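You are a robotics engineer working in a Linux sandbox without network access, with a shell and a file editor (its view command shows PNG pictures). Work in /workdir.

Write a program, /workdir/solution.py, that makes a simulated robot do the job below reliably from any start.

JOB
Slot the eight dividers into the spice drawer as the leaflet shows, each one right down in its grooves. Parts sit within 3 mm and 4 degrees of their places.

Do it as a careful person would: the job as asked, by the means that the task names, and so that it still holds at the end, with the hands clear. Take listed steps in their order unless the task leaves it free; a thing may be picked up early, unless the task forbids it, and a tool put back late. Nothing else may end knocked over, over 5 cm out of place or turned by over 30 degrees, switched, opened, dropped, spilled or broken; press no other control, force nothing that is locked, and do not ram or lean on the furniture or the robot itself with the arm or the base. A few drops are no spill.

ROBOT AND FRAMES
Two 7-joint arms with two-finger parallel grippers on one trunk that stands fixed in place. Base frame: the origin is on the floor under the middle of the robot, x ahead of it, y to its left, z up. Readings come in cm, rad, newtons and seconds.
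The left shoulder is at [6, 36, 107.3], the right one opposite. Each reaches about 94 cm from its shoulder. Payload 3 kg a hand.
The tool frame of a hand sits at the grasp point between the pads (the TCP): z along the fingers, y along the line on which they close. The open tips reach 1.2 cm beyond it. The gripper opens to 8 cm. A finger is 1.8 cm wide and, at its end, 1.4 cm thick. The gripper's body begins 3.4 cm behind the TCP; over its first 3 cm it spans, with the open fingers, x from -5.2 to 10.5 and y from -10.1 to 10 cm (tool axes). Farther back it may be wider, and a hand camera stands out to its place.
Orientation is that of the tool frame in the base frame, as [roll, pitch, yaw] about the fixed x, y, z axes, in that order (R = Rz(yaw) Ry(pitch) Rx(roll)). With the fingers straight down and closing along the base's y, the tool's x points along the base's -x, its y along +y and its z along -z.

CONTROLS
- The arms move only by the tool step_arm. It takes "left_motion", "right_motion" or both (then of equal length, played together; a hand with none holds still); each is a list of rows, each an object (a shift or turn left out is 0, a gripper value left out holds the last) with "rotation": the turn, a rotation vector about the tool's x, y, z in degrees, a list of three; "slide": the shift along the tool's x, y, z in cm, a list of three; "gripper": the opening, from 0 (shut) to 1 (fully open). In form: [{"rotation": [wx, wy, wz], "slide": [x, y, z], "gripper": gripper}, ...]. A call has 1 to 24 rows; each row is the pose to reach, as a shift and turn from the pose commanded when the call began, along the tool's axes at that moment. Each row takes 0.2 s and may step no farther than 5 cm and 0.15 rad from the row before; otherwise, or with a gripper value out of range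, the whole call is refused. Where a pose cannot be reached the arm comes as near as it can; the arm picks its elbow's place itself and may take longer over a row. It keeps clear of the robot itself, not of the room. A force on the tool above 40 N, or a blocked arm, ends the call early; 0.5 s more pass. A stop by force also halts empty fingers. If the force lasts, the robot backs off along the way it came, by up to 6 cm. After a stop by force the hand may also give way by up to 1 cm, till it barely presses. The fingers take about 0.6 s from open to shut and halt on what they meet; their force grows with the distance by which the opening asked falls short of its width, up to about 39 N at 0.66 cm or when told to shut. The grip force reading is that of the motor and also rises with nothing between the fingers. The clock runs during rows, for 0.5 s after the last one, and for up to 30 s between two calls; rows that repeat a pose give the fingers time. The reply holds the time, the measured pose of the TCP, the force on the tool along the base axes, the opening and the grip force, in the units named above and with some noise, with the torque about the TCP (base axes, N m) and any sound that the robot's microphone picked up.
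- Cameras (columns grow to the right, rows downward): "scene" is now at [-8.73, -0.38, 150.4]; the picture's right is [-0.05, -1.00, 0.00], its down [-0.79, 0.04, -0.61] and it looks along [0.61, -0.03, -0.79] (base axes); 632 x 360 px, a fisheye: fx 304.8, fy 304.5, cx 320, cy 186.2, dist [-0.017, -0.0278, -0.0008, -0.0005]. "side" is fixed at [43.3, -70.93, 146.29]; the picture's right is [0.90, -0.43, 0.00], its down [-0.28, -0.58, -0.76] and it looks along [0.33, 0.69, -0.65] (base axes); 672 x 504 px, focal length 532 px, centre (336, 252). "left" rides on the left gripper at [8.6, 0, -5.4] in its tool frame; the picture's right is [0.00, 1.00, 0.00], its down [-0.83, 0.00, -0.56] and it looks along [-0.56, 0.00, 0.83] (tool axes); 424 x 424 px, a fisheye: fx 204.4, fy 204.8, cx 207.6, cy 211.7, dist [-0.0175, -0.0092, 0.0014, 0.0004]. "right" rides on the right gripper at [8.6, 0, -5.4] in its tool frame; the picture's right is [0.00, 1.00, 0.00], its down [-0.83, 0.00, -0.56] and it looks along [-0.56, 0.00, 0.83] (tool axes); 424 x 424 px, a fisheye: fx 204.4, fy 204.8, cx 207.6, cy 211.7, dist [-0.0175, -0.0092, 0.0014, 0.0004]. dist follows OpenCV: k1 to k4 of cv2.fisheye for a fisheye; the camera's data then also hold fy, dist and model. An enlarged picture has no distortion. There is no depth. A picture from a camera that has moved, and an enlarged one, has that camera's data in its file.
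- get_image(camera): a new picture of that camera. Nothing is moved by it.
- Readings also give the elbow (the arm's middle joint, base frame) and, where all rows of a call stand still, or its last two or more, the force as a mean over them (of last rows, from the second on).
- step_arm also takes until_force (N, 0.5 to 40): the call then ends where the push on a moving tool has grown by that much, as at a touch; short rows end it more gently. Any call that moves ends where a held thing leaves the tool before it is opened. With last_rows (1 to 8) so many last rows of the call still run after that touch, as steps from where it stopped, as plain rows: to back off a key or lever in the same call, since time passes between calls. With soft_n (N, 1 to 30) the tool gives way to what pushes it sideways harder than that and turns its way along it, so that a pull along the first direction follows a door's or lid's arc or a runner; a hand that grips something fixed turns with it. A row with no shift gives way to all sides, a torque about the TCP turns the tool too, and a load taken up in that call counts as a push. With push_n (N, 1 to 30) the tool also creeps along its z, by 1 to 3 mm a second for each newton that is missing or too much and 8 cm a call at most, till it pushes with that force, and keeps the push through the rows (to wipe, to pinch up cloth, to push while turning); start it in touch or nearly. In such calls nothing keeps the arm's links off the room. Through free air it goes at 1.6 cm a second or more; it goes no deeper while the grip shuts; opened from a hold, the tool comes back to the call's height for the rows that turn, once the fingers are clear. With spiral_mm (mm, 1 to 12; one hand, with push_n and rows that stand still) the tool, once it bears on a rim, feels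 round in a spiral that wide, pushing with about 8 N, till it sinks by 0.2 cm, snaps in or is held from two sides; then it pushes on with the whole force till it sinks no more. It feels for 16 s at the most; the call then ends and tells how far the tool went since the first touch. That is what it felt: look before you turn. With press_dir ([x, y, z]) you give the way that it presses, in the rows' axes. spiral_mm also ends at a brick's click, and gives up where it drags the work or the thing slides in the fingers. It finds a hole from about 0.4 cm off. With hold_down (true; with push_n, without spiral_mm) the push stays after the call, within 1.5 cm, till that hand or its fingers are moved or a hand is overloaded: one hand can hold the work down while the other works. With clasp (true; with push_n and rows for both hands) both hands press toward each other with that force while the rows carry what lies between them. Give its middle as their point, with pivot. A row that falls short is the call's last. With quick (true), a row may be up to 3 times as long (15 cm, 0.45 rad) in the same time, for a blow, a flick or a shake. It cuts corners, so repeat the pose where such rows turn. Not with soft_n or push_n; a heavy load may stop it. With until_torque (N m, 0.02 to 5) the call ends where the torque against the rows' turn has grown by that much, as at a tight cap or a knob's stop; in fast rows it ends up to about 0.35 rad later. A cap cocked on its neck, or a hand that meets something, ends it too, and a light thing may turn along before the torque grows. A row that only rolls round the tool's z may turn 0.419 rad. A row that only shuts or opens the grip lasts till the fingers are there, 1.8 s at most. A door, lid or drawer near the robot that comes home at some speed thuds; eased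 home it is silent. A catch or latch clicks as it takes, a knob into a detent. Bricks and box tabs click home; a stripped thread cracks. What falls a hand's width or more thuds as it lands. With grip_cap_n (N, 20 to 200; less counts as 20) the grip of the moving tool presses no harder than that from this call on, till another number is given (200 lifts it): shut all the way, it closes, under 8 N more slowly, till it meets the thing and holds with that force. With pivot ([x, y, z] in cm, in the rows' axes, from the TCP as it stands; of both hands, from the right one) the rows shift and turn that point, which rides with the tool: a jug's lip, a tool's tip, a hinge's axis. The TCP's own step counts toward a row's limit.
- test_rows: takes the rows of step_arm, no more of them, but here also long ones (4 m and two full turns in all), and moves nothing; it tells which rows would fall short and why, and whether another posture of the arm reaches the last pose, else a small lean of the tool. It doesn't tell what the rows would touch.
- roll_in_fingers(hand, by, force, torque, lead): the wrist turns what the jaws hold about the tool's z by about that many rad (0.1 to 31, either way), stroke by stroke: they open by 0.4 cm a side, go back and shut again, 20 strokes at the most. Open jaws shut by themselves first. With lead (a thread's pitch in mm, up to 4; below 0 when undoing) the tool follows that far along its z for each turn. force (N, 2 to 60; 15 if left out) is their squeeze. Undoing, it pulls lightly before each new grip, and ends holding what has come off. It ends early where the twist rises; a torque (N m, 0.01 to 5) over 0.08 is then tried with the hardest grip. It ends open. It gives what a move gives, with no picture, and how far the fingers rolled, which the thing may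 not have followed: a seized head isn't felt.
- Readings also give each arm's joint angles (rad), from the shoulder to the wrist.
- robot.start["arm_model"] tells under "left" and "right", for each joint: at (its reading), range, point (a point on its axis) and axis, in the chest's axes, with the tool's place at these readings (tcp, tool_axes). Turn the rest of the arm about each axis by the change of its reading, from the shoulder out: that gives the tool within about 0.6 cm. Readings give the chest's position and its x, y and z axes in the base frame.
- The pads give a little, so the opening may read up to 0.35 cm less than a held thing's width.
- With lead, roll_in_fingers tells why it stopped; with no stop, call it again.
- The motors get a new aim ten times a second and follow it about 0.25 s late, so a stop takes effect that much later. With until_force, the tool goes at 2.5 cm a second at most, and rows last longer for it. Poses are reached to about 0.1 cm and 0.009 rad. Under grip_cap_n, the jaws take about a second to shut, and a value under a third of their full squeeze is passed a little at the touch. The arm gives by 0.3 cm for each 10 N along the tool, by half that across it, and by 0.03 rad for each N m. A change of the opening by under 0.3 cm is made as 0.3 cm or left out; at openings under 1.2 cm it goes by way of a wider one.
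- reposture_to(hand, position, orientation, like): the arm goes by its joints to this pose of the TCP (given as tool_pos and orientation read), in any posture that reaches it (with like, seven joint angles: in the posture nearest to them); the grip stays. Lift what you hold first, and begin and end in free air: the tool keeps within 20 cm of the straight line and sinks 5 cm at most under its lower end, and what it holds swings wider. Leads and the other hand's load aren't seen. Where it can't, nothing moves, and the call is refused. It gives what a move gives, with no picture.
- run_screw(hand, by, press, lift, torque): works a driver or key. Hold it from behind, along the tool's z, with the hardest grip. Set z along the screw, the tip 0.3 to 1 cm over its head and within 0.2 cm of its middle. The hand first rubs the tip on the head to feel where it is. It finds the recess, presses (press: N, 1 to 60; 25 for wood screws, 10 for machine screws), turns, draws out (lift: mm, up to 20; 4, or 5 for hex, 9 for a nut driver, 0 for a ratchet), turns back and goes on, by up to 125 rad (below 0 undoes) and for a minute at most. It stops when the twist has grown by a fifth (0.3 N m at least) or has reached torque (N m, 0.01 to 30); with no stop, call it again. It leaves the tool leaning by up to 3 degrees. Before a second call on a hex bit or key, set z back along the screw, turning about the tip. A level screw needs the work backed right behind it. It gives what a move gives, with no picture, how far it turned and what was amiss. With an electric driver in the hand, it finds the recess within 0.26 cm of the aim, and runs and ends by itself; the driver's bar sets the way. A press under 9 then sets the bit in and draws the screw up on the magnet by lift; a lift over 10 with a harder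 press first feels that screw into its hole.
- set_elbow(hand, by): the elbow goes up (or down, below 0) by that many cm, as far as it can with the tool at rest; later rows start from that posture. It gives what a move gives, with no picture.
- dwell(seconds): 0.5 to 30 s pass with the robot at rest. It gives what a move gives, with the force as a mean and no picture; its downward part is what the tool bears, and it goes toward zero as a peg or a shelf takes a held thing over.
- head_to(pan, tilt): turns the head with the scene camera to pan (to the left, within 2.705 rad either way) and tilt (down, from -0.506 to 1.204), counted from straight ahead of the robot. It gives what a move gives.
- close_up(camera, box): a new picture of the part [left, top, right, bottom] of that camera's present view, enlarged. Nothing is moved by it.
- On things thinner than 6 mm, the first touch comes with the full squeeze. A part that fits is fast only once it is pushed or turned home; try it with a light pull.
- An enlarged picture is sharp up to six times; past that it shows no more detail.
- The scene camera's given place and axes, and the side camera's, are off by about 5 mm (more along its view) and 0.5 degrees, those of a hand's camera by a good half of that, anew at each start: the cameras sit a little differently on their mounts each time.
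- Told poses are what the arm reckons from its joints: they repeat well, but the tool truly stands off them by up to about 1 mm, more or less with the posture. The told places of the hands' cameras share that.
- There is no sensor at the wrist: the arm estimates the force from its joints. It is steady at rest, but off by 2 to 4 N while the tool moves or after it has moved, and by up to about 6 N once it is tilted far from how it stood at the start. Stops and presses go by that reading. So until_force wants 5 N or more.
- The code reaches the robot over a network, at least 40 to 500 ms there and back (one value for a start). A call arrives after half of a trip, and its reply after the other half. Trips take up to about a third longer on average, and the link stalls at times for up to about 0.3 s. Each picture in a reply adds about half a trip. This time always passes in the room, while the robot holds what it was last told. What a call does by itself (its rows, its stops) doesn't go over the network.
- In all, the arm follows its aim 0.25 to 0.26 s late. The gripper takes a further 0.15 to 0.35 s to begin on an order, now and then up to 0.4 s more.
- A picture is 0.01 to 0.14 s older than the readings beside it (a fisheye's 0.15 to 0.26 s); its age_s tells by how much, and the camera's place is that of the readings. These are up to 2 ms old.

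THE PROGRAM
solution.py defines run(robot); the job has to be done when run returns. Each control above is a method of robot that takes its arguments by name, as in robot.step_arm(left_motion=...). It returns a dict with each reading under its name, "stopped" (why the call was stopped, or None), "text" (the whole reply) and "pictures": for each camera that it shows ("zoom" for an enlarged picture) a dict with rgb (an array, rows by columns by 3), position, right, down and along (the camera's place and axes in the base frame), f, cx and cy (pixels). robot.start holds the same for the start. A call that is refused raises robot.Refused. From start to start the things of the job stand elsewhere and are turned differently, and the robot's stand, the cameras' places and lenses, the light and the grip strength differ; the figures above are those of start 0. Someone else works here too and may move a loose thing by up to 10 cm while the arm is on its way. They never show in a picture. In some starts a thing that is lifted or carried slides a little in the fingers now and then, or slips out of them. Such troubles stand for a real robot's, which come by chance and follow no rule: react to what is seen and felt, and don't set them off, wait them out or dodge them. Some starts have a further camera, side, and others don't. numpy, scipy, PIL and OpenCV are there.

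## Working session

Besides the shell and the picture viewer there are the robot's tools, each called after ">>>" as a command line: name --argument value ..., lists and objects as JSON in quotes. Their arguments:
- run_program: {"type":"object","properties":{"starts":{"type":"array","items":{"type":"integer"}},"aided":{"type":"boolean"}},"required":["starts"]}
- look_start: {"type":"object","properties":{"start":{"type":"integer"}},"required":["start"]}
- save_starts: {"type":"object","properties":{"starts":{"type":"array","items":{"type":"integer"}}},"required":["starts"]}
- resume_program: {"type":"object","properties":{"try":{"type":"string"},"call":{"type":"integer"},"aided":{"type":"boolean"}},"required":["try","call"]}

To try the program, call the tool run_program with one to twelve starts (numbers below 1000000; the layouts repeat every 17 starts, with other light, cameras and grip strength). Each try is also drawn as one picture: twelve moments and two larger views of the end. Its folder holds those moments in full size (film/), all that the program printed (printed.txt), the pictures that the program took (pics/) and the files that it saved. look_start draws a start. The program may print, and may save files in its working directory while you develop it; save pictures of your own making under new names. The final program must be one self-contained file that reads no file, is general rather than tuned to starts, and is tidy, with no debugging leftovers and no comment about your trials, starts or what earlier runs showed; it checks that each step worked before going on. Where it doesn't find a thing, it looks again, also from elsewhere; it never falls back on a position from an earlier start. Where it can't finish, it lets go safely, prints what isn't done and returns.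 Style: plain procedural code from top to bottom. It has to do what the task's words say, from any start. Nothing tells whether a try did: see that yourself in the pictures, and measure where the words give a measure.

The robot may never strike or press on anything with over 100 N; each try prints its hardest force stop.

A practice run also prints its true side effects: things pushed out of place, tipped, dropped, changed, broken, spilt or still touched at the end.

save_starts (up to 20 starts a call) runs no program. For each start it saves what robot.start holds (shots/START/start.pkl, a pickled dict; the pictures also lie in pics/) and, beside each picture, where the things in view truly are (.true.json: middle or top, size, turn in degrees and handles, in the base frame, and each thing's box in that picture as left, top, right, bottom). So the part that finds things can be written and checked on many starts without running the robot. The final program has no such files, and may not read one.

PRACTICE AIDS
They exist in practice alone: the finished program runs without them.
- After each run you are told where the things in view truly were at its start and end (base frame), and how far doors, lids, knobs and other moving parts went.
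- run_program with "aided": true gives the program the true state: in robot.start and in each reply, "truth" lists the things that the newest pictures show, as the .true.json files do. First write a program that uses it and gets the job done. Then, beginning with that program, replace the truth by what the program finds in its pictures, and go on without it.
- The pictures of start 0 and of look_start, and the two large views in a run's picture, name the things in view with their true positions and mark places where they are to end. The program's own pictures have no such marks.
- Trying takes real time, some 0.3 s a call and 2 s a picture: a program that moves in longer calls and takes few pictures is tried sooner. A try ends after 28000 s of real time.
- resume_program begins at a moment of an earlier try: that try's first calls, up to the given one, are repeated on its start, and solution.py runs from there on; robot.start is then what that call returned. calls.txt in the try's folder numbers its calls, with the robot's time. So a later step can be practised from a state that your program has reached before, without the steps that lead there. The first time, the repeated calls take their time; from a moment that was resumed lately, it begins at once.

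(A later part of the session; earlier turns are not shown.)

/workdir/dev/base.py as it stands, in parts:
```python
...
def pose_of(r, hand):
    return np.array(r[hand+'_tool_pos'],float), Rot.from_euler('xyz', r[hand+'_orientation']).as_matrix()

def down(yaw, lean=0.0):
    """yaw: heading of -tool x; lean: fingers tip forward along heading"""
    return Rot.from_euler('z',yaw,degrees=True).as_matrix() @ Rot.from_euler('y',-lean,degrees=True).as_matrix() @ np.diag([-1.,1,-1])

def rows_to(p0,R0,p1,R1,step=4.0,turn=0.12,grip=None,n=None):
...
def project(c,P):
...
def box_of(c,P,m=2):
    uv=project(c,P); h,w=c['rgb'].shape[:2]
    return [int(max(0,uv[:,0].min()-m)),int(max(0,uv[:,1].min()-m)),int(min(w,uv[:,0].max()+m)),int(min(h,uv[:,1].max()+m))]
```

View /workdir/view/leaf.png

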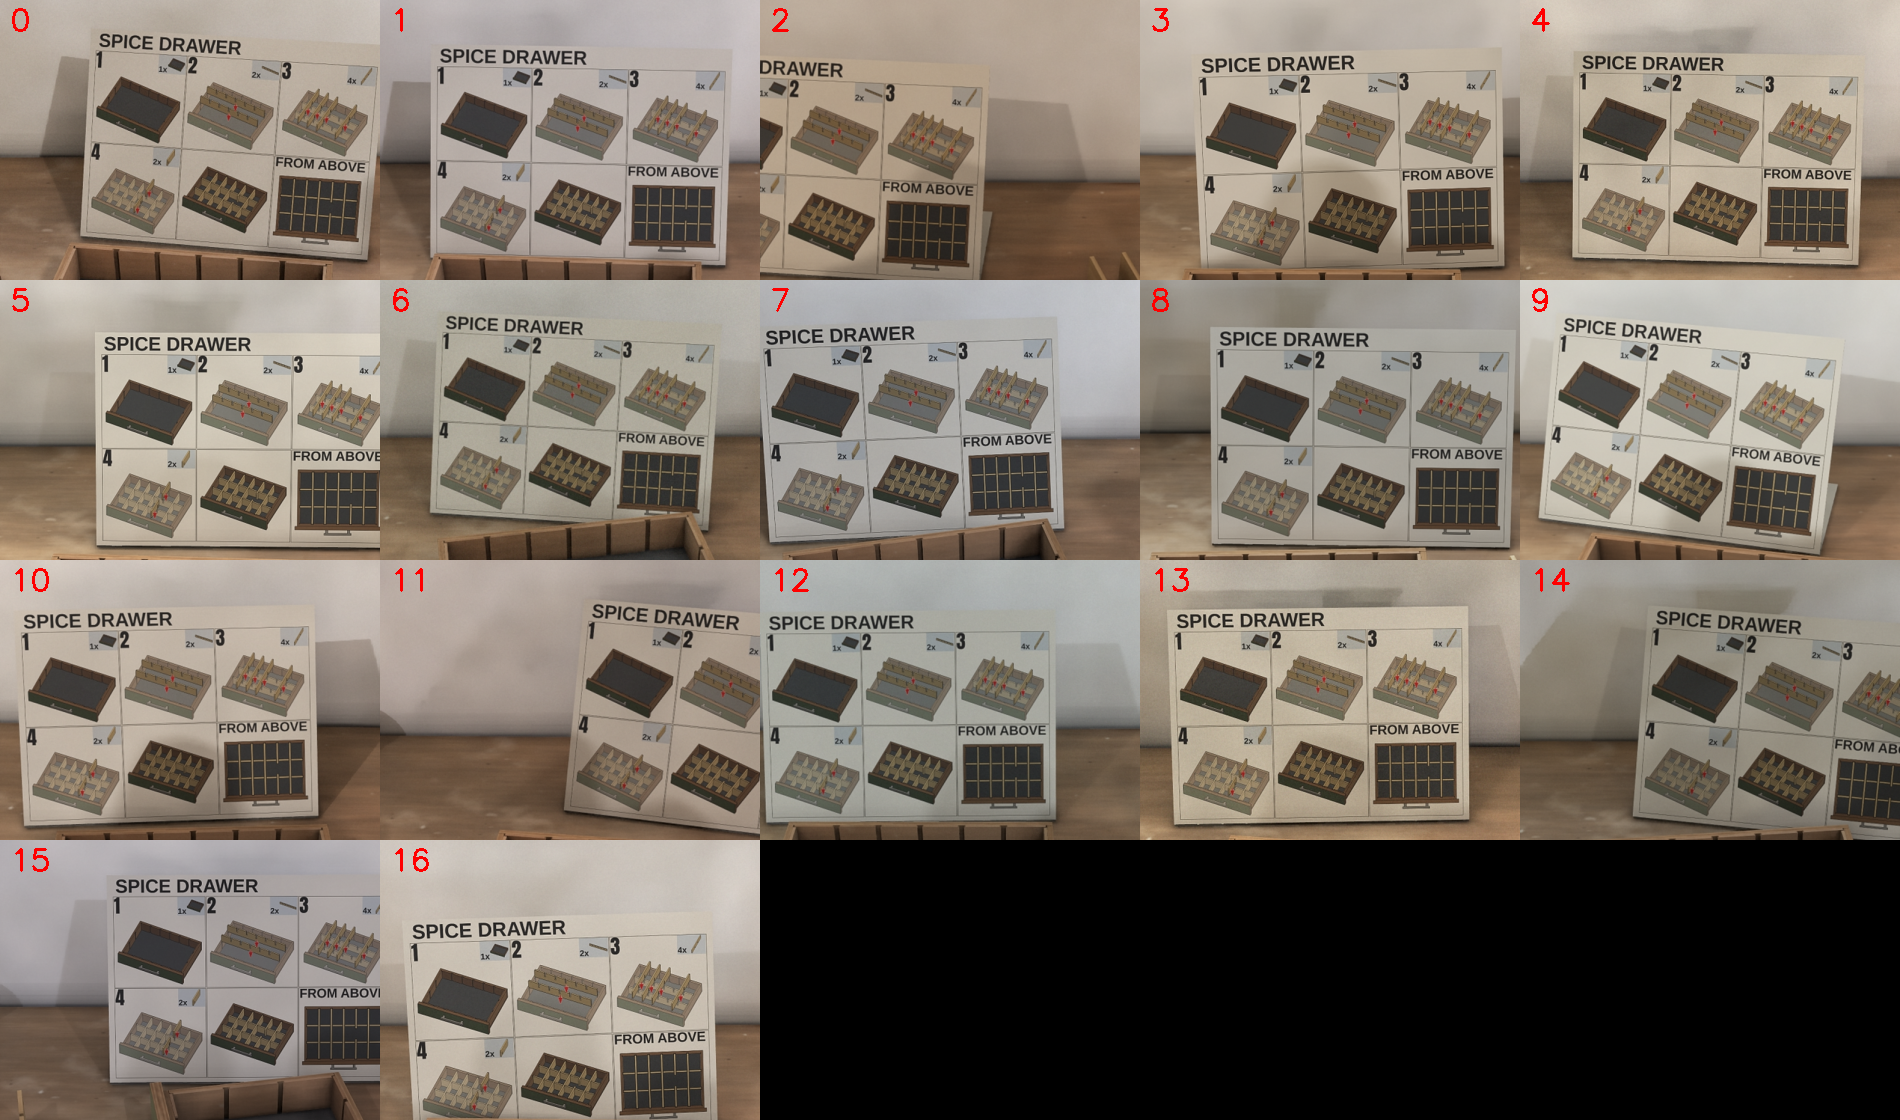

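View /workdir/view/lstand.png

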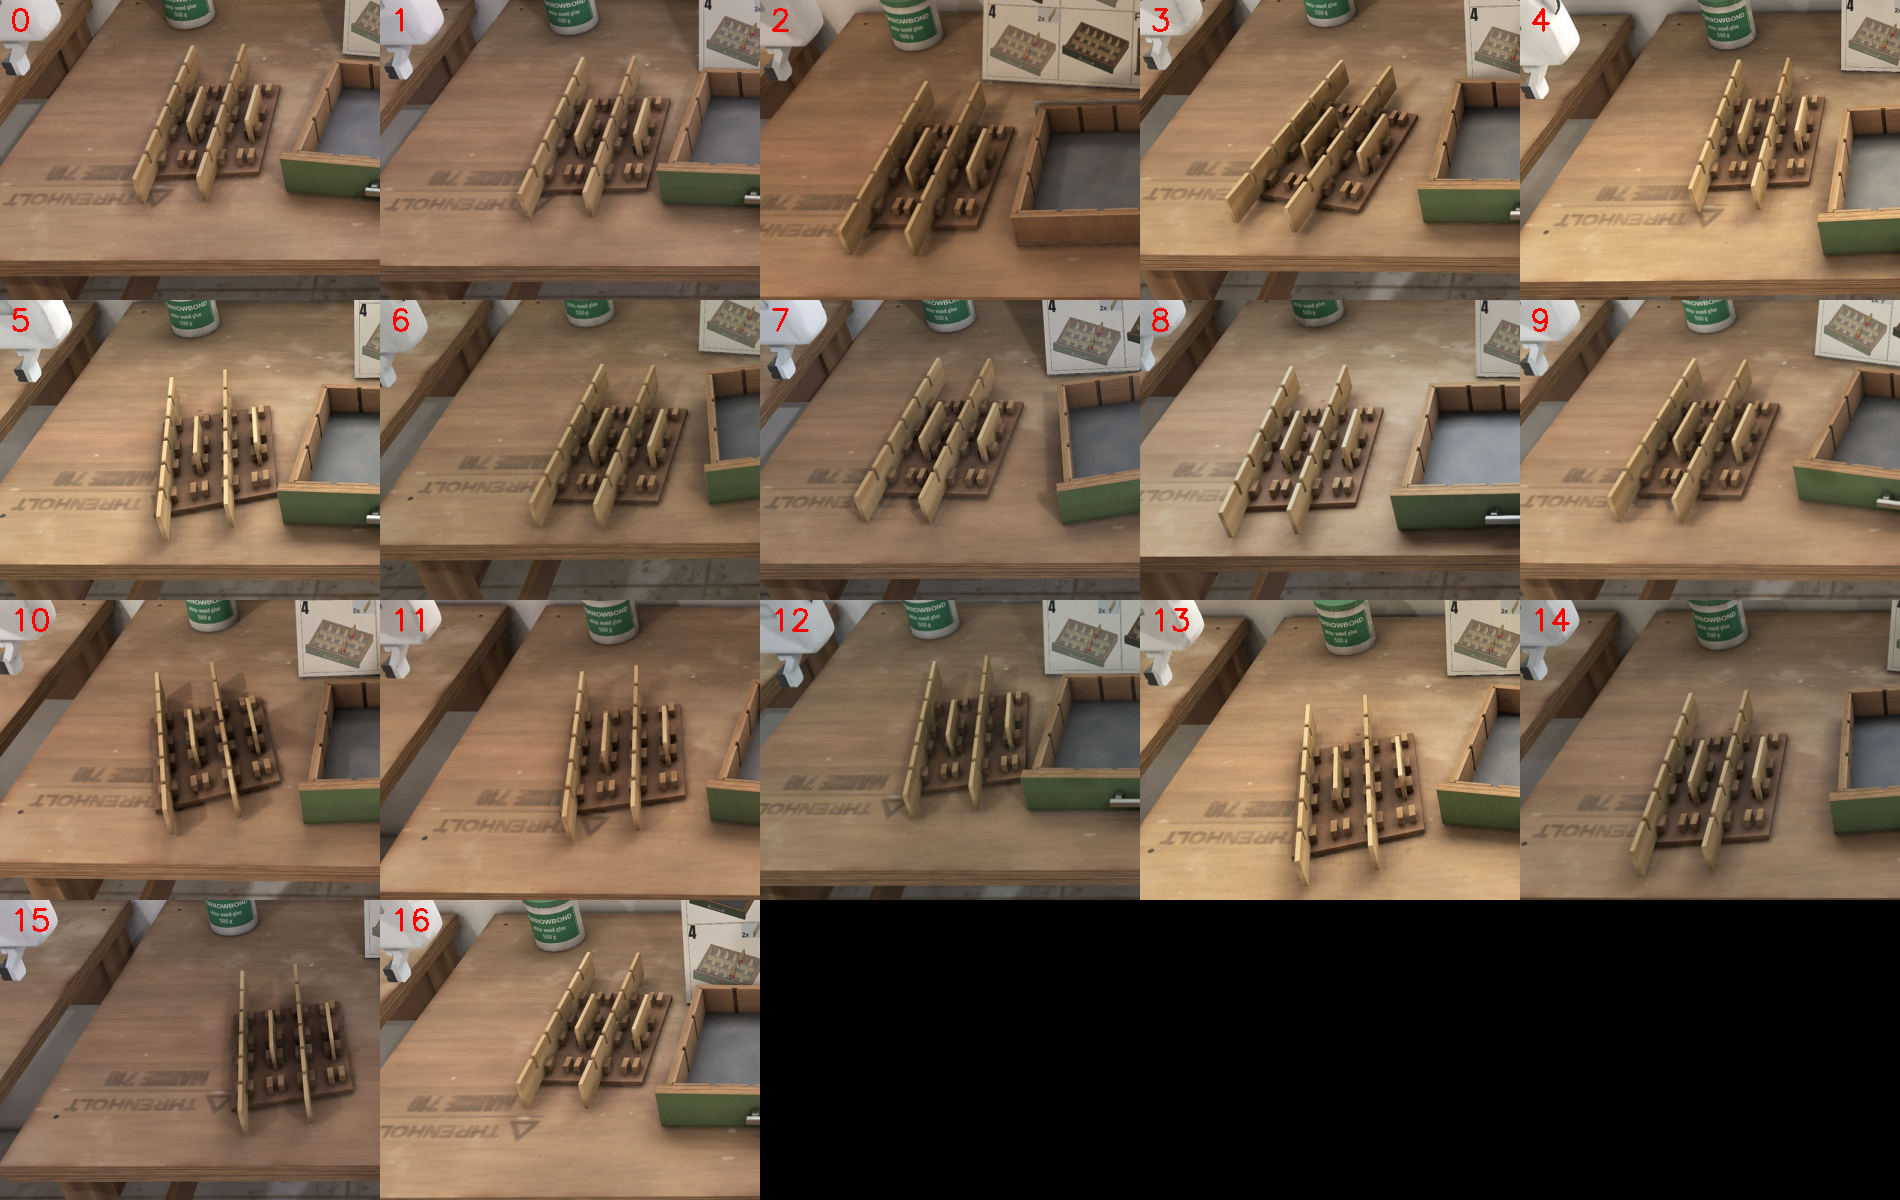

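```bash
cd /workdir; cat > dev/io_.py <<'EOF'
import json,glob,pickle,cv2,numpy as np
def load_pic(path):
    c=json.load(open(path[:-4]+'.json'))
    for k in ('position','right','down','along','dist'):
        if k in c: c[k]=np.array(c[k],float)
    c['rgb']=cv2.imread(path)[:,:,::-1].copy()
    return c
def truth(s):
    th={}
    for f in glob.glob(f'/workdir/shots/{s%17}/pics/*.true.json'):
        for t in json.load(open(f))['things']:
            th[(t['name'],tuple(t['centre']))]=t
    return list(th.values())
def sheet(ims,cols,path):
    ims=list(ims)
    h=max(i.shape[0] for i in ims); w=max(i.shape[1] for i in ims)
    ims=[np.pad(i,((0,h-i.shape[0]),(0,w-i.shape[1]),(0,0))) for i in ims]
    while len(ims)%cols: ims.append(ims[0]*0)
    cv2.imwrite(path,np.vstack([np.hstack(ims[i:i+cols]) for i in range(0,len(ims),cols)])[:,:,::-1])
EOF
python3 -c "
import sys; sys.path.insert(0,'dev')
from base import *; from io_ import *
ims=[]
for s in range(17):
    d=glob.glob(f'runs/00[34]_start{s}')[0]
    c=load_pic(sorted(glob.glob(f'{d}/pics/*_zoom.png'))[4])
    sh=np.array([t['centre'] for t in truth(s) if t['name']=='short divider']).mean(0)
    u,v=project(c,sh).astype(int)
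    im=np.pad(c['rgb'],((200,200),(200,200),(0,0)))[v+200-65:v+200+65,u+200-90:u+200+90]
    im=cv2.resize(im,None,fx=1.7,fy=1.7,interpolation=cv2.INTER_CUBIC)
    cv2.putText(im,str(s),(10,30),0,1,(255,0,0),2); ims.append(im)
sheet(ims,6,'view/a.png')
"
```

```text
Traceback (most recent call last):
  File "<string>", line 11, in <module>
    im=cv2.resize(im,None,fx=1.7,fy=1.7,interpolation=cv2.INTER_CUBIC)
cv2.error: OpenCV(4.12.0) /io/opencv/modules/imgproc/src/resize.cpp:4208: error: (-215:Assertion failed) !ssize.empty() in function 'resize'
```

View /workdir/view/a.png

```text
The path /workdir/view/a.png does not exist. Please provide a valid path.
```

```bash
cd /workdir; python3 -c "
import sys; sys.path.insert(0,'dev')
from base import *; from io_ import *
ims=[]
for s in range(17):
    d=glob.glob(f'runs/00[34]_start{s}')[0]
    c=load_pic(f'{d}/pics/000_side.png'); print(s,c['position'])
"
cat dev/base.py > solution.py; cat >> solution.py <<'EOF'
def run(robot):
    r=robot.start
    T=r['truth']
    sh=[t for t in T if t['name']=='short divider']
    mid=np.mean([t['centre'] for t in sh],0); yaw=sh[0]['yaw']
    p,R=pose_of(r,'left'); p2,R2=pose_of(r,'right')
    r=robot.step_arm(left_motion=rows_to(p,R,np.array([55,48,110.]),down(0),n=14),right_motion=rows_to(p2,R2,np.array([50,-48,110.]),down(0),n=14))
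    p,R=pose_of(r,'left')
    Rz=Rot.from_euler('z',yaw,degrees=True).as_matrix()
    r=robot.step_arm(left_motion=rows_to(p,R,np.array([*mid[:2],97.])+Rz@[-6,-13,0],down(yaw)))
    c=robot.get_image(camera='left')['pictures']['left']
    robot.close_up(camera='left',box=box_of(c,mid+np.array([[a,b,z] for a in (-6,6) for b in (-5,5) for z in (-3,3)])@Rz.T))
EOF
```

```text
0 [ 43.3  -70.93 146.29]
1 [ 49.23 -58.34 163.98]
2 [ 51.22  67.13 163.77]
3 [ -9.99 134.09 206.44]
4 [120.64  57.63 159.22]
5 [ 57.05 -62.02 156.82]
6 [ 58.35  56.79 164.92]
7 [ 58.79 -67.26 154.71]
8 [ 46.28 -73.15 141.63]
9 [ 49.39  57.56 171.66]
10 [ 51.48 -99.96 152.28]
11 [ 41.08  64.41 157.12]
12 [ 27.47 -78.63 163.53]
13 [ 58.08 -72.99 145.86]
14 [ 97.24  60.95 166.9 ]
15 [114.85  55.39 154.06]
16 [ 31.12  89.3  160.29]
```

>>> run_program --starts '[0,1,2,3,15,6]' --aided true

```text
start 0: the program ran to its end; ended at 7 s after 4 calls; force stops 0; side effects: none; picture: runs/005_start0/film.png
truly, at the start (base frame, cm): spice drawer middle [79.1, 6.0, 77.4], turned -97.0 degrees; long divider middle [83.2, 47.1, 77.4], turned 3.0 degrees; long divider middle [83.6, 38.1, 77.4], turned 3.0 degrees; cross divider middle [70.0, -23.4, 77.4], turned 26.0 degrees; cross divider middle [72.0, -27.5, 77.4], turned 26.0 degrees; cross divider middle [74.0, -31.5, 77.4], turned 26.0 degrees; cross divider middle [75.9, -35.6, 77.4], turned 26.0 degrees; short divider middle [83.4, 42.6, 77.4], turned 3.0 degrees; short divider middle [83.8, 33.6, 77.4], turned 3.0 degrees; strip stand middle [83.5, 40.4, 75.2], turned -87.0 degrees; strip stand middle [73.0, -29.5, 75.2], turned -64.0 degrees
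truly, at the end (base frame, cm): spice drawer middle [79.1, 6.0, 77.4], turned -97.0 degrees; long divider middle [83.2, 47.1, 77.4], turned 3.0 degrees; long divider middle [83.6, 38.1, 77.4], turned 3.0 degrees; cross divider middle [70.0, -23.4, 77.4], turned 26.0 degrees; cross divider middle [72.0, -27.5, 77.4], turned 26.0 degrees; cross divider middle [74.0, -31.5, 77.4], turned 26.0 degrees; cross divider middle [75.9, -35.6, 77.4], turned 26.0 degrees; short divider middle [83.4, 42.6, 77.4], turned 3.0 degrees; short divider middle [83.8, 33.6, 77.4], turned 3.0 degrees; strip stand middle [83.5, 40.4, 75.2], turned -87.0 degrees; leaflet middle [111.2, 0.0, 87.3], turned -98.0 degrees

start 1: the program ran to its end; ended at 6 s after 4 calls; force stops 0; side effects: none; picture: runs/005_start1/film.png
truly, at the start (base frame, cm): spice drawer middle [79.3, 7.4, 77.4], turned -93.0 degrees; long divider middle [81.3, 45.6, 77.4], turned 2.0 degrees; long divider middle [81.6, 36.6, 77.4], turned 2.0 degrees; cross divider middle [71.7, -22.9, 77.4], turned 32.0 degrees; cross divider middle [74.2, -26.7, 77.4], turned 32.0 degrees; cross divider middle [76.6, -30.5, 77.4], turned 32.0 degrees; cross divider middle [79.0, -34.3, 77.4], turned 32.0 degrees; short divider middle [81.4, 41.1, 77.4], turned 2.0 degrees; short divider middle [81.7, 32.1, 77.4], turned 2.0 degrees; strip stand middle [75.4, -28.6, 75.2], turned -58.0 degrees; strip stand middle [81.5, 38.8, 75.2], turned -88.0 degrees
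truly, at the end (base frame, cm): spice drawer middle [79.3, 7.4, 77.4], turned -93.0 degrees; long divider middle [81.3, 45.6, 77.4], turned 2.0 degrees; long divider middle [81.6, 36.6, 77.4], turned 2.0 degrees; cross divider middle [71.7, -22.9, 77.4], turned 32.0 degrees; cross divider middle [74.2, -26.7, 77.4], turned 32.0 degrees; cross divider middle [76.6, -30.5, 77.4], turned 32.0 degrees; cross divider middle [79.0, -34.3, 77.4], turned 32.0 degrees; short divider middle [81.4, 41.1, 77.4], turned 2.0 degrees; short divider middle [81.7, 32.1, 77.4], turned 2.0 degrees; strip stand middle [81.5, 38.8, 75.2], turned -88.0 degrees; leaflet middle [109.8, 5.2, 87.3], turned -93.0 degrees

start 2: the program ran to its end; ended at 6 s after 4 calls; force stops 0; side effects: none; picture: runs/005_start2/film.png
truly, at the start (base frame, cm): spice drawer middle [75.1, 10.9, 77.4], turned 92.0 degrees; long divider middle [74.7, 50.0, 77.4], turned -1.0 degrees; long divider middle [74.5, 41.0, 77.4], turned -1.0 degrees; cross divider middle [83.6, -16.1, 77.4], turned 13.0 degrees; cross divider middle [84.6, -20.5, 77.4], turned 13.0 degrees; cross divider middle [85.6, -24.9, 77.4], turned 13.0 degrees; cross divider middle [86.6, -29.3, 77.4], turned 13.0 degrees; short divider middle [74.6, 45.5, 77.4], turned -1.0 degrees; short divider middle [74.5, 36.5, 77.4], turned -1.0 degrees; strip stand middle [85.1, -22.7, 75.2], turned -77.0 degrees; strip stand middle [74.6, 43.3, 75.2], turned -91.0 degrees
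truly, at the end (base frame, cm): spice drawer middle [75.1, 10.9, 77.4], turned 92.0 degrees; long divider middle [74.7, 50.0, 77.4], turned -1.0 degrees; long divider middle [74.5, 41.0, 77.4], turned -1.0 degrees; cross divider middle [83.6, -16.1, 77.4], turned 13.0 degrees; cross divider middle [84.6, -20.5, 77.4], turned 13.0 degrees; cross divider middle [85.6, -24.9, 77.4], turned 13.0 degrees; cross divider middle [86.6, -29.3, 77.4], turned 13.0 degrees; short divider middle [74.6, 45.5, 77.4], turned -1.0 degrees; short divider middle [74.5, 36.5, 77.4], turned -1.0 degrees; strip stand middle [74.6, 43.3, 75.2], turned -91.0 degrees; leaflet middle [106.8, 21.5, 87.3], turned -96.0 degrees

start 3: the program ran to its end; ended at 6 s after 4 calls; force stops 0; side effects: none; picture: runs/005_start3/film.png
truly, at the start (base frame, cm): spice drawer middle [75.1, 6.3, 77.4], turned -90.0 degrees; long divider middle [78.2, 47.9, 77.4], turned -11.0 degrees; long divider middle [76.5, 39.1, 77.4], turned -11.0 degrees; cross divider middle [75.9, -20.1, 77.4], turned -10.0 degrees; cross divider middle [75.2, -24.6, 77.4], turned -10.0 degrees; cross divider middle [74.4, -29.0, 77.4], turned -10.0 degrees; cross divider middle [73.7, -33.4, 77.4], turned -10.0 degrees; short divider middle [77.4, 43.5, 77.4], turned -11.0 degrees; short divider middle [75.7, 34.7, 77.4], turned -11.0 degrees; strip stand middle [74.8, -26.8, 75.2], turned -100.0 degrees
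truly, at the end (base frame, cm): spice drawer middle [75.1, 6.3, 77.4], turned -90.0 degrees; long divider middle [78.2, 47.9, 77.4], turned -11.0 degrees; long divider middle [76.5, 39.1, 77.4], turned -11.0 degrees; cross divider middle [75.9, -20.1, 77.4], turned -10.0 degrees; cross divider middle [75.2, -24.6, 77.4], turned -10.0 degrees; cross divider middle [74.4, -29.0, 77.4], turned -10.0 degrees; cross divider middle [73.7, -33.4, 77.4], turned -10.0 degrees; short divider middle [77.4, 43.5, 77.4], turned -11.0 degrees; short divider middle [75.7, 34.7, 77.4], turned -11.0 degrees; strip stand middle [77.0, 41.3, 75.2], turned -101.0 degrees

start 15: the program ran to its end; ended at 7 s after 4 calls; force stops 0; side effects: none; picture: runs/005_start15/film.png
truly, at the start (base frame, cm): spice drawer middle [80.3, -5.1, 77.4], turned -169.0 degrees; long divider middle [77.8, 33.0, 77.4], turned 13.0 degrees; long divider middle [79.8, 24.2, 77.4], turned 13.0 degrees; cross divider middle [77.2, -33.3, 77.4], turned -19.0 degrees; cross divider middle [75.7, -37.5, 77.4], turned -19.0 degrees; cross divider middle [74.2, -41.7, 77.4], turned -19.0 degrees; cross divider middle [72.7, -46.0, 77.4], turned -19.0 degrees; short divider middle [78.8, 28.6, 77.4], turned 13.0 degrees; short divider middle [80.8, 19.8, 77.4], turned 13.0 degrees; strip stand middle [79.3, 26.4, 75.2], turned -77.0 degrees; strip stand middle [74.9, -39.6, 75.2], turned -109.0 degrees
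truly, at the end (base frame, cm): spice drawer middle [80.3, -5.1, 77.4], turned -169.0 degrees; long divider middle [77.8, 33.0, 77.4], turned 13.0 degrees; long divider middle [79.8, 24.2, 77.4], turned 13.0 degrees; cross divider middle [77.2, -33.3, 77.4], turned -19.0 degrees; cross divider middle [75.7, -37.5, 77.4], turned -19.0 degrees; cross divider middle [74.2, -41.7, 77.4], turned -19.0 degrees; cross divider middle [72.7, -46.0, 77.4], turned -19.0 degrees; short divider middle [78.8, 28.6, 77.4], turned 13.0 degrees; short divider middle [80.8, 19.8, 77.4], turned 13.0 degrees; strip stand middle [79.3, 26.4, 75.2], turned -77.0 degrees; leaflet middle [115.4, -4.0, 87.3], turned -89.0 degrees; strip stand middle [74.9, -39.6, 75.2], turned -109.0 degrees

start 6: the program ran to its end; ended at 6 s after 4 calls; force stops 0; side effects: none; picture: runs/005_start6/film.png
truly, at the start (base frame, cm): spice drawer middle [84.4, 1.6, 77.4], turned -80.0 degrees; long divider middle [80.8, 40.7, 77.4], turned -2.0 degrees; long divider middle [80.5, 31.7, 77.4], turned -2.0 degrees; cross divider middle [77.7, -25.7, 77.4], turned 9.0 degrees; cross divider middle [78.4, -30.2, 77.4], turned 9.0 degrees; cross divider middle [79.0, -34.6, 77.4], turned 9.0 degrees; cross divider middle [79.7, -39.1, 77.4], turned 9.0 degrees; short divider middle [80.6, 36.2, 77.4], turned -2.0 degrees; short divider middle [80.3, 27.2, 77.4], turned -2.0 degrees; strip stand middle [80.6, 34.0, 75.2], turned -92.0 degrees; strip stand middle [78.7, -32.4, 75.2], turned -81.0 degrees
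truly, at the end (base frame, cm): spice drawer middle [84.4, 1.6, 77.4], turned -80.0 degrees; long divider middle [80.8, 40.7, 77.4], turned -2.0 degrees; long divider middle [80.5, 31.7, 77.4], turned -2.0 degrees; cross divider middle [77.7, -25.7, 77.4], turned 9.0 degrees; cross divider middle [78.4, -30.2, 77.4], turned 9.0 degrees; cross divider middle [79.0, -34.6, 77.4], turned 9.0 degrees; cross divider middle [79.7, -39.1, 77.4], turned 9.0 degrees; short divider middle [80.6, 36.2, 77.4], turned -2.0 degrees; short divider middle [80.3, 27.2, 77.4], turned -2.0 degrees; strip stand middle [80.6, 34.0, 75.2], turned -92.0 degrees
```

```bash
cd /workdir; python3 -c "
import sys; sys.path.insert(0,'dev')
from base import *; from io_ import *
ims=[]
for s in [0,1,2,3,6,15]:
    im=load_pic(glob.glob(f'runs/005_start{s}/pics/*_zoom.png')[0])['rgb']
    cv2.putText(im,str(s),(10,30),0,1,(255,0,0),2); ims.append(im)
sheet(ims,3,'view/a.png')
"; grep -l leaflet shots/*/pics/*.true.json | head
```

```text
(no output)
```

View /workdir/view/a.png

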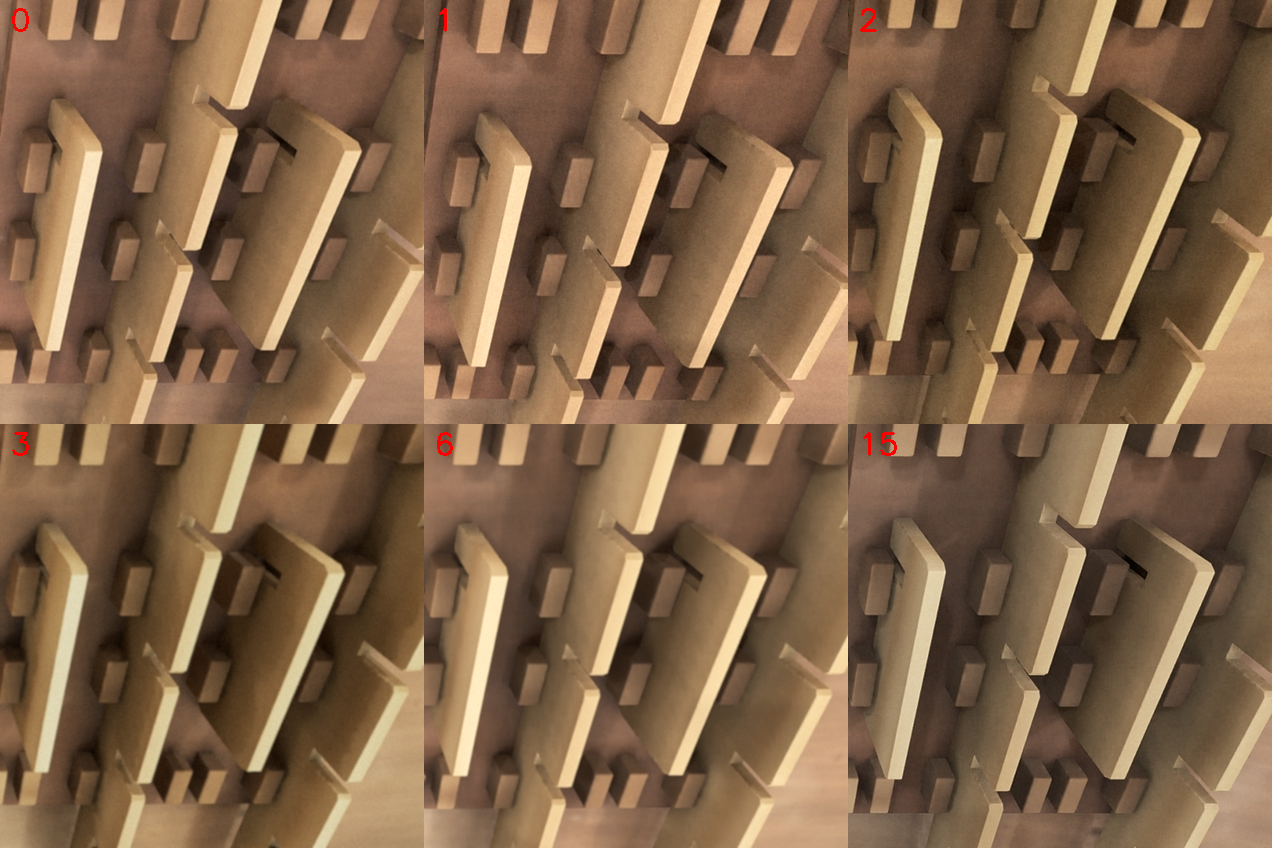

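```bash
cd /workdir; cat >> dev/base.py <<'EOF'

def plane_view(c,origin,ex,ey,w,h,res):
    """picture of a plane: pixel (i,j) = origin + ex*j*res + ey*i*res"""
    jj,ii=np.meshgrid(np.arange(w),np.arange(h))
    P=np.asarray(origin,float)+jj[...,None]*res*np.asarray(ex,float)+ii[...,None]*res*np.asarray(ey,float)
    uv=project(c,P).astype(np.float32)
    return cv2.remap(c['rgb'],uv[...,0],uv[...,1],cv2.INTER_LINEAR)
EOF
python3 -c "
import sys; sys.path.insert(0,'dev')
from base import *; from io_ import *
ims=[]
for s in range(17):
    d=glob.glob(f'runs/00[34]_start{s}')[0]
    c=load_pic(sorted(glob.glob(f'{d}/pics/*_scene.png'))[1])
    im=plane_view(c,[125,80,74],[0,-1,0],[-1,0,0],400,225,0.4)
    for x in (50,60,100): cv2.line(im,(0,int((125-x)/.4)),(400,int((125-x)/.4)),(0,255,255),1)
    cv2.line(im,(200,0),(200,225),(0,255,255),1)
    cv2.putText(im,str(s),(10,30),0,1,(255,0,0),2); ims.append(im)
sheet(ims,4,'view/a.png')
"
cat dev/base.py > solution.py; cat >> solution.py <<'EOF'
def run(robot):
    r=robot.start
    T=r['truth']
    D=[t for t in T if t['name']=='spice drawer'][0]
    mid=np.array(D['centre']); yaw=D['yaw']+90
    Rz=Rot.from_euler('z',yaw,degrees=True).as_matrix()
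    p,R=pose_of(r,'left'); p2,R2=pose_of(r,'right')
    r=robot.step_arm(left_motion=rows_to(p,R,np.array([55,38,110.]),down(0),n=14),right_motion=rows_to(p2,R2,np.array([50,-48,110.]),down(0),n=14))
    def go(P,Rn,g=None):
        nonlocal r
        p,R=pose_of(r,'left')
        r=robot.step_arm(left_motion=rows_to(p,R,np.array(P,float),Rn,grip=g))
        print(r['left_tool_pos'],r['stopped'])
    def zoom(c,P,h):
        robot.close_up(camera='left',box=box_of(c,np.array(P)+np.array([[a,b,0] for a in (-h,h) for b in (-h,h)]),0))
    go([70,10,105],down(0))
    c=robot.get_image(camera='left')['pictures']['left']
    zoom(c,[*mid[:2],80.8],20)
    for a in (-8,9):
        for b in (-12,0,12):
            zoom(c,np.array([*mid[:2],80.8])+Rz@[a,b,0],7.5)
    go([70,22,86],down(0))
    c=robot.get_image(camera='left')['pictures']['left']
    zoom(c,np.array([*mid[:2],80.8])+Rz@[-9,11.2,0],2.5)
    zoom(c,np.array([*mid[:2],80.8])+Rz@[-9,17,0],3)
    zoom(c,np.array([*mid[:2],80.8])+Rz@[-2,17,0],3)
    go([70,14,88],down(-90),0.0)
    c=robot.get_image(camera='left')['pictures']['left']
    zoom(c,np.array([*mid[:2],80.8])+Rz@[-2,17,0],2.5)
    robot.close_up(camera='left',box=[150,240,270,360])
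    go([60,14,105],down(-90),1.0)
    robot.head_to(pan=0.2,tilt=0.6)
    c=robot.get_image(camera='scene')['pictures']['scene']
    robot.close_up(camera='scene',box=box_of(c,[[60,30,100],[60,0,128]]))
EOF
```

```text
(no output)
```

View /workdir/view/a.png

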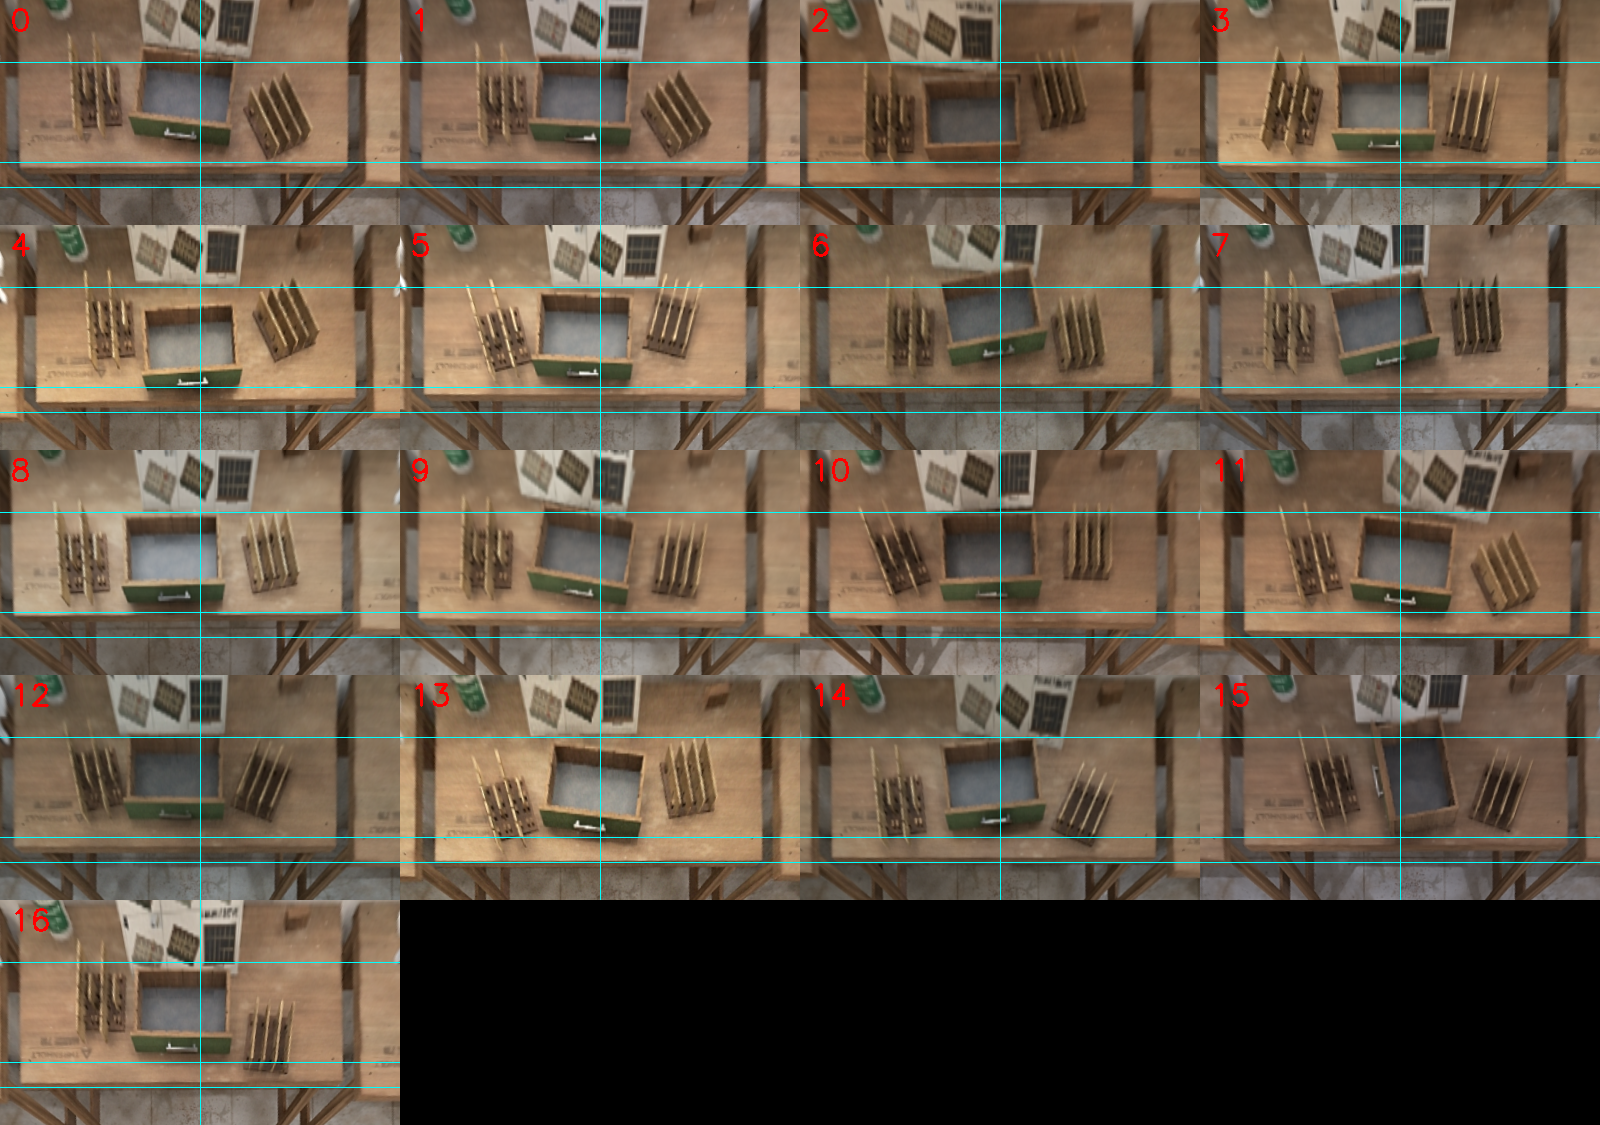

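>>> run_program --starts '[3]' --aided true

```text
start 3: the program ran to its end; ended at 16 s after 23 calls; force stops 0; side effects: none; picture: runs/006_start3/film.png
truly, at the start (base frame, cm): spice drawer middle [75.1, 6.3, 77.4], turned -90.0 degrees; long divider middle [78.2, 47.9, 77.4], turned -11.0 degrees; long divider middle [76.5, 39.1, 77.4], turned -11.0 degrees; cross divider middle [75.9, -20.1, 77.4], turned -10.0 degrees; cross divider middle [75.2, -24.6, 77.4], turned -10.0 degrees; cross divider middle [74.4, -29.0, 77.4], turned -10.0 degrees; cross divider middle [73.7, -33.4, 77.4], turned -10.0 degrees; short divider middle [77.4, 43.5, 77.4], turned -11.0 degrees; short divider middle [75.7, 34.7, 77.4], turned -11.0 degrees; strip stand middle [74.8, -26.8, 75.2], turned -100.0 degrees
truly, at the end (base frame, cm): spice drawer middle [75.1, 6.3, 77.4], turned -90.0 degrees; long divider middle [78.2, 47.9, 77.4], turned -11.0 degrees; long divider middle [76.5, 39.1, 77.4], turned -11.0 degrees; cross divider middle [75.9, -20.1, 77.4], turned -10.0 degrees; cross divider middle [75.2, -24.6, 77.4], turned -10.0 degrees; cross divider middle [74.4, -29.0, 77.4], turned -10.0 degrees; cross divider middle [73.7, -33.4, 77.4], turned -10.0 degrees; short divider middle [77.4, 43.5, 77.4], turned -11.0 degrees; short divider middle [75.7, 34.7, 77.4], turned -11.0 degrees; strip stand middle [77.0, 41.3, 75.2], turned -101.0 degrees
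[70.04, 10.07, 105.04] None
[70.06, 21.92, 85.96] None
[69.99, 13.99, 88.03] None
[59.95, 14.08, 105.03] None
```

```bash
cd /workdir; ls runs/006_start3/pics/*.png | xargs -n1 basename | tr '\n' ' '; python3 -c "
import sys; sys.path.insert(0,'dev')
from base import *; from io_ import *
fs=sorted(glob.glob('runs/006_start3/pics/*.png'))[4:]
ims=[load_pic(f)['rgb'] for f in fs]
sheet([ims[i] for i in (0,1,8,9,10,11,12,13,14)],3,'view/a.png')
sheet([ims[-1]],1,'view/b.png')
"
```

```text
000_left.png 000_right.png 000_scene.png 000_side.png 004_left.png 005_zoom.png 006_zoom.png 007_zoom.png 008_zoom.png 009_zoom.png 010_zoom.png 011_zoom.png 013_left.png 014_zoom.png 015_zoom.png 016_zoom.png 019_left.png 020_zoom.png 021_zoom.png 024_scene.png 025_zoom.png 
```

View /workdir/view/a.png

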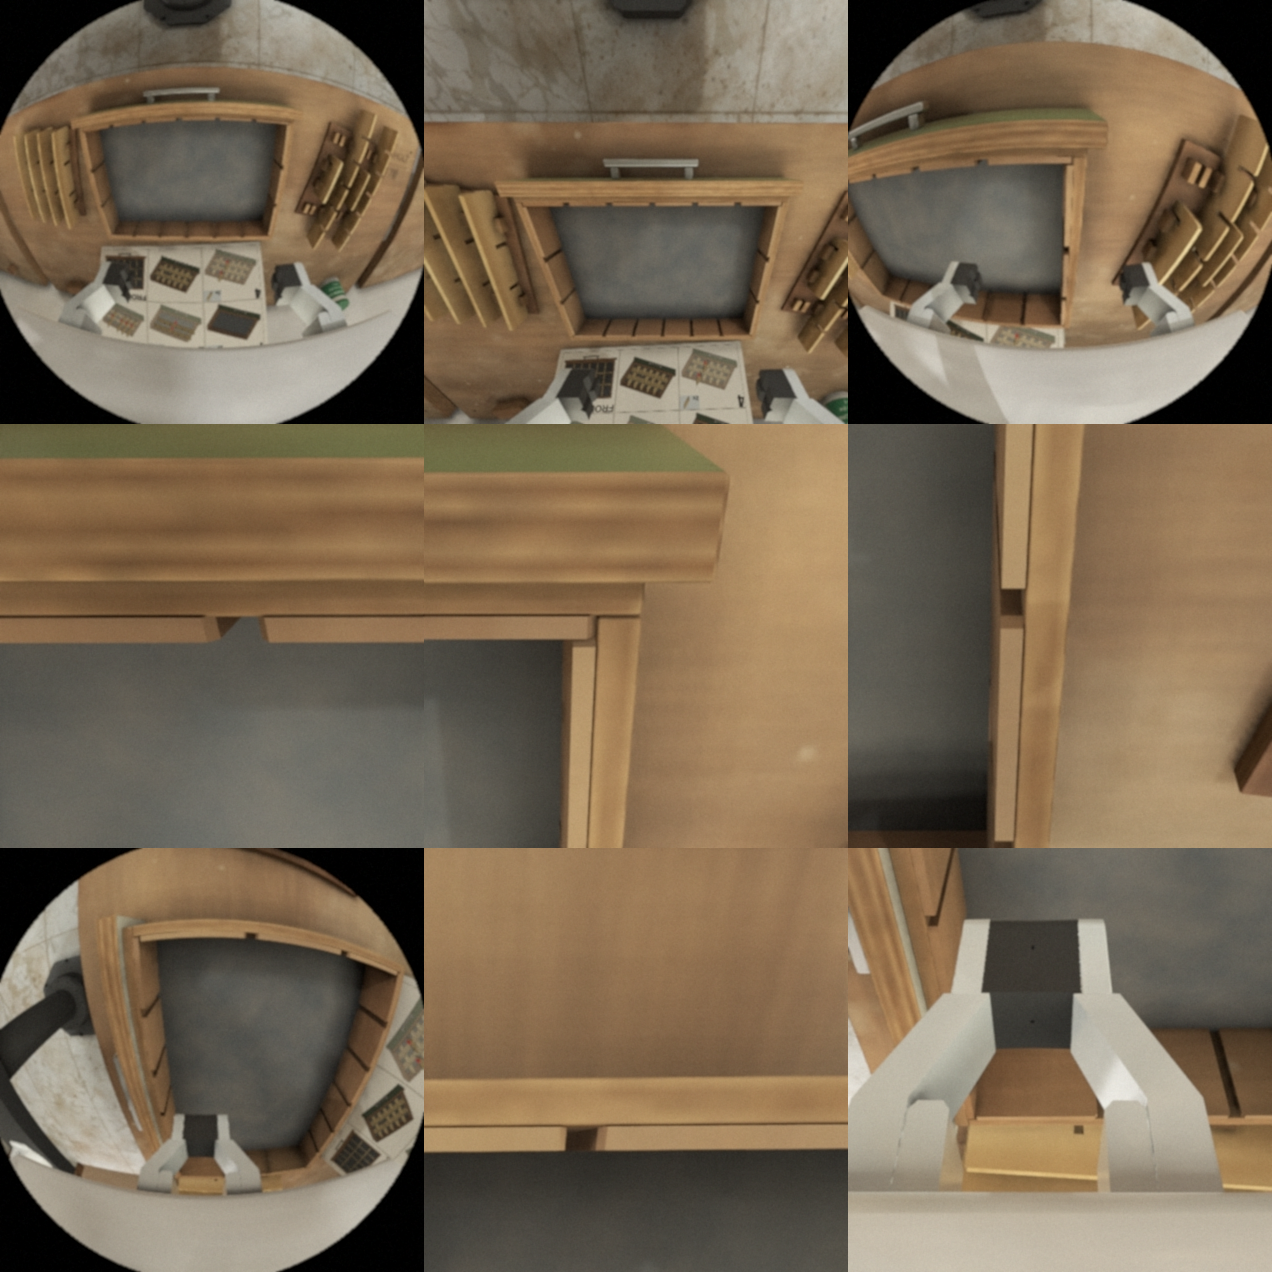

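View /workdir/view/b.png

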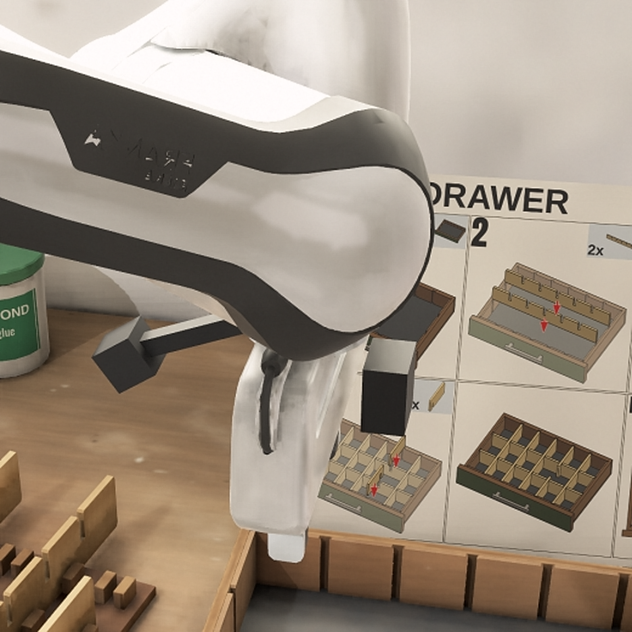

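```bash
cd /workdir
python3 -c "
import sys; sys.path.insert(0,'dev')
from base import *; from io_ import *
fs=sorted(glob.glob('runs/006_start3/pics/*.png'))[4:]
cs=[load_pic(f) for f in fs]
res=0.03
out=None
for c in cs[1:8]:
    im=plane_view(c,[91,27,80.0],[0,-1,0],[-1,0,0],int(42/res),int(32/res),res)
    m=plane_view(dict(c,rgb=np.full_like(c['rgb'],255)),[91,27,80.0],[0,-1,0],[-1,0,0],int(42/res),int(32/res),res)[...,0]==255
    if out is None: out=im
    out[m]=im[m]
for x in range(60,92,2): cv2.line(out,(0,int(round((91-x)/res))),(15,int(round((91-x)/res))),(0,255,255),1); cv2.putText(out,str(x),(16,int((91-x)/res)+4),0,.4,(0,255,255),1)
sheet([out],1,'view/a.png')
"
```

```text
(no output)
```

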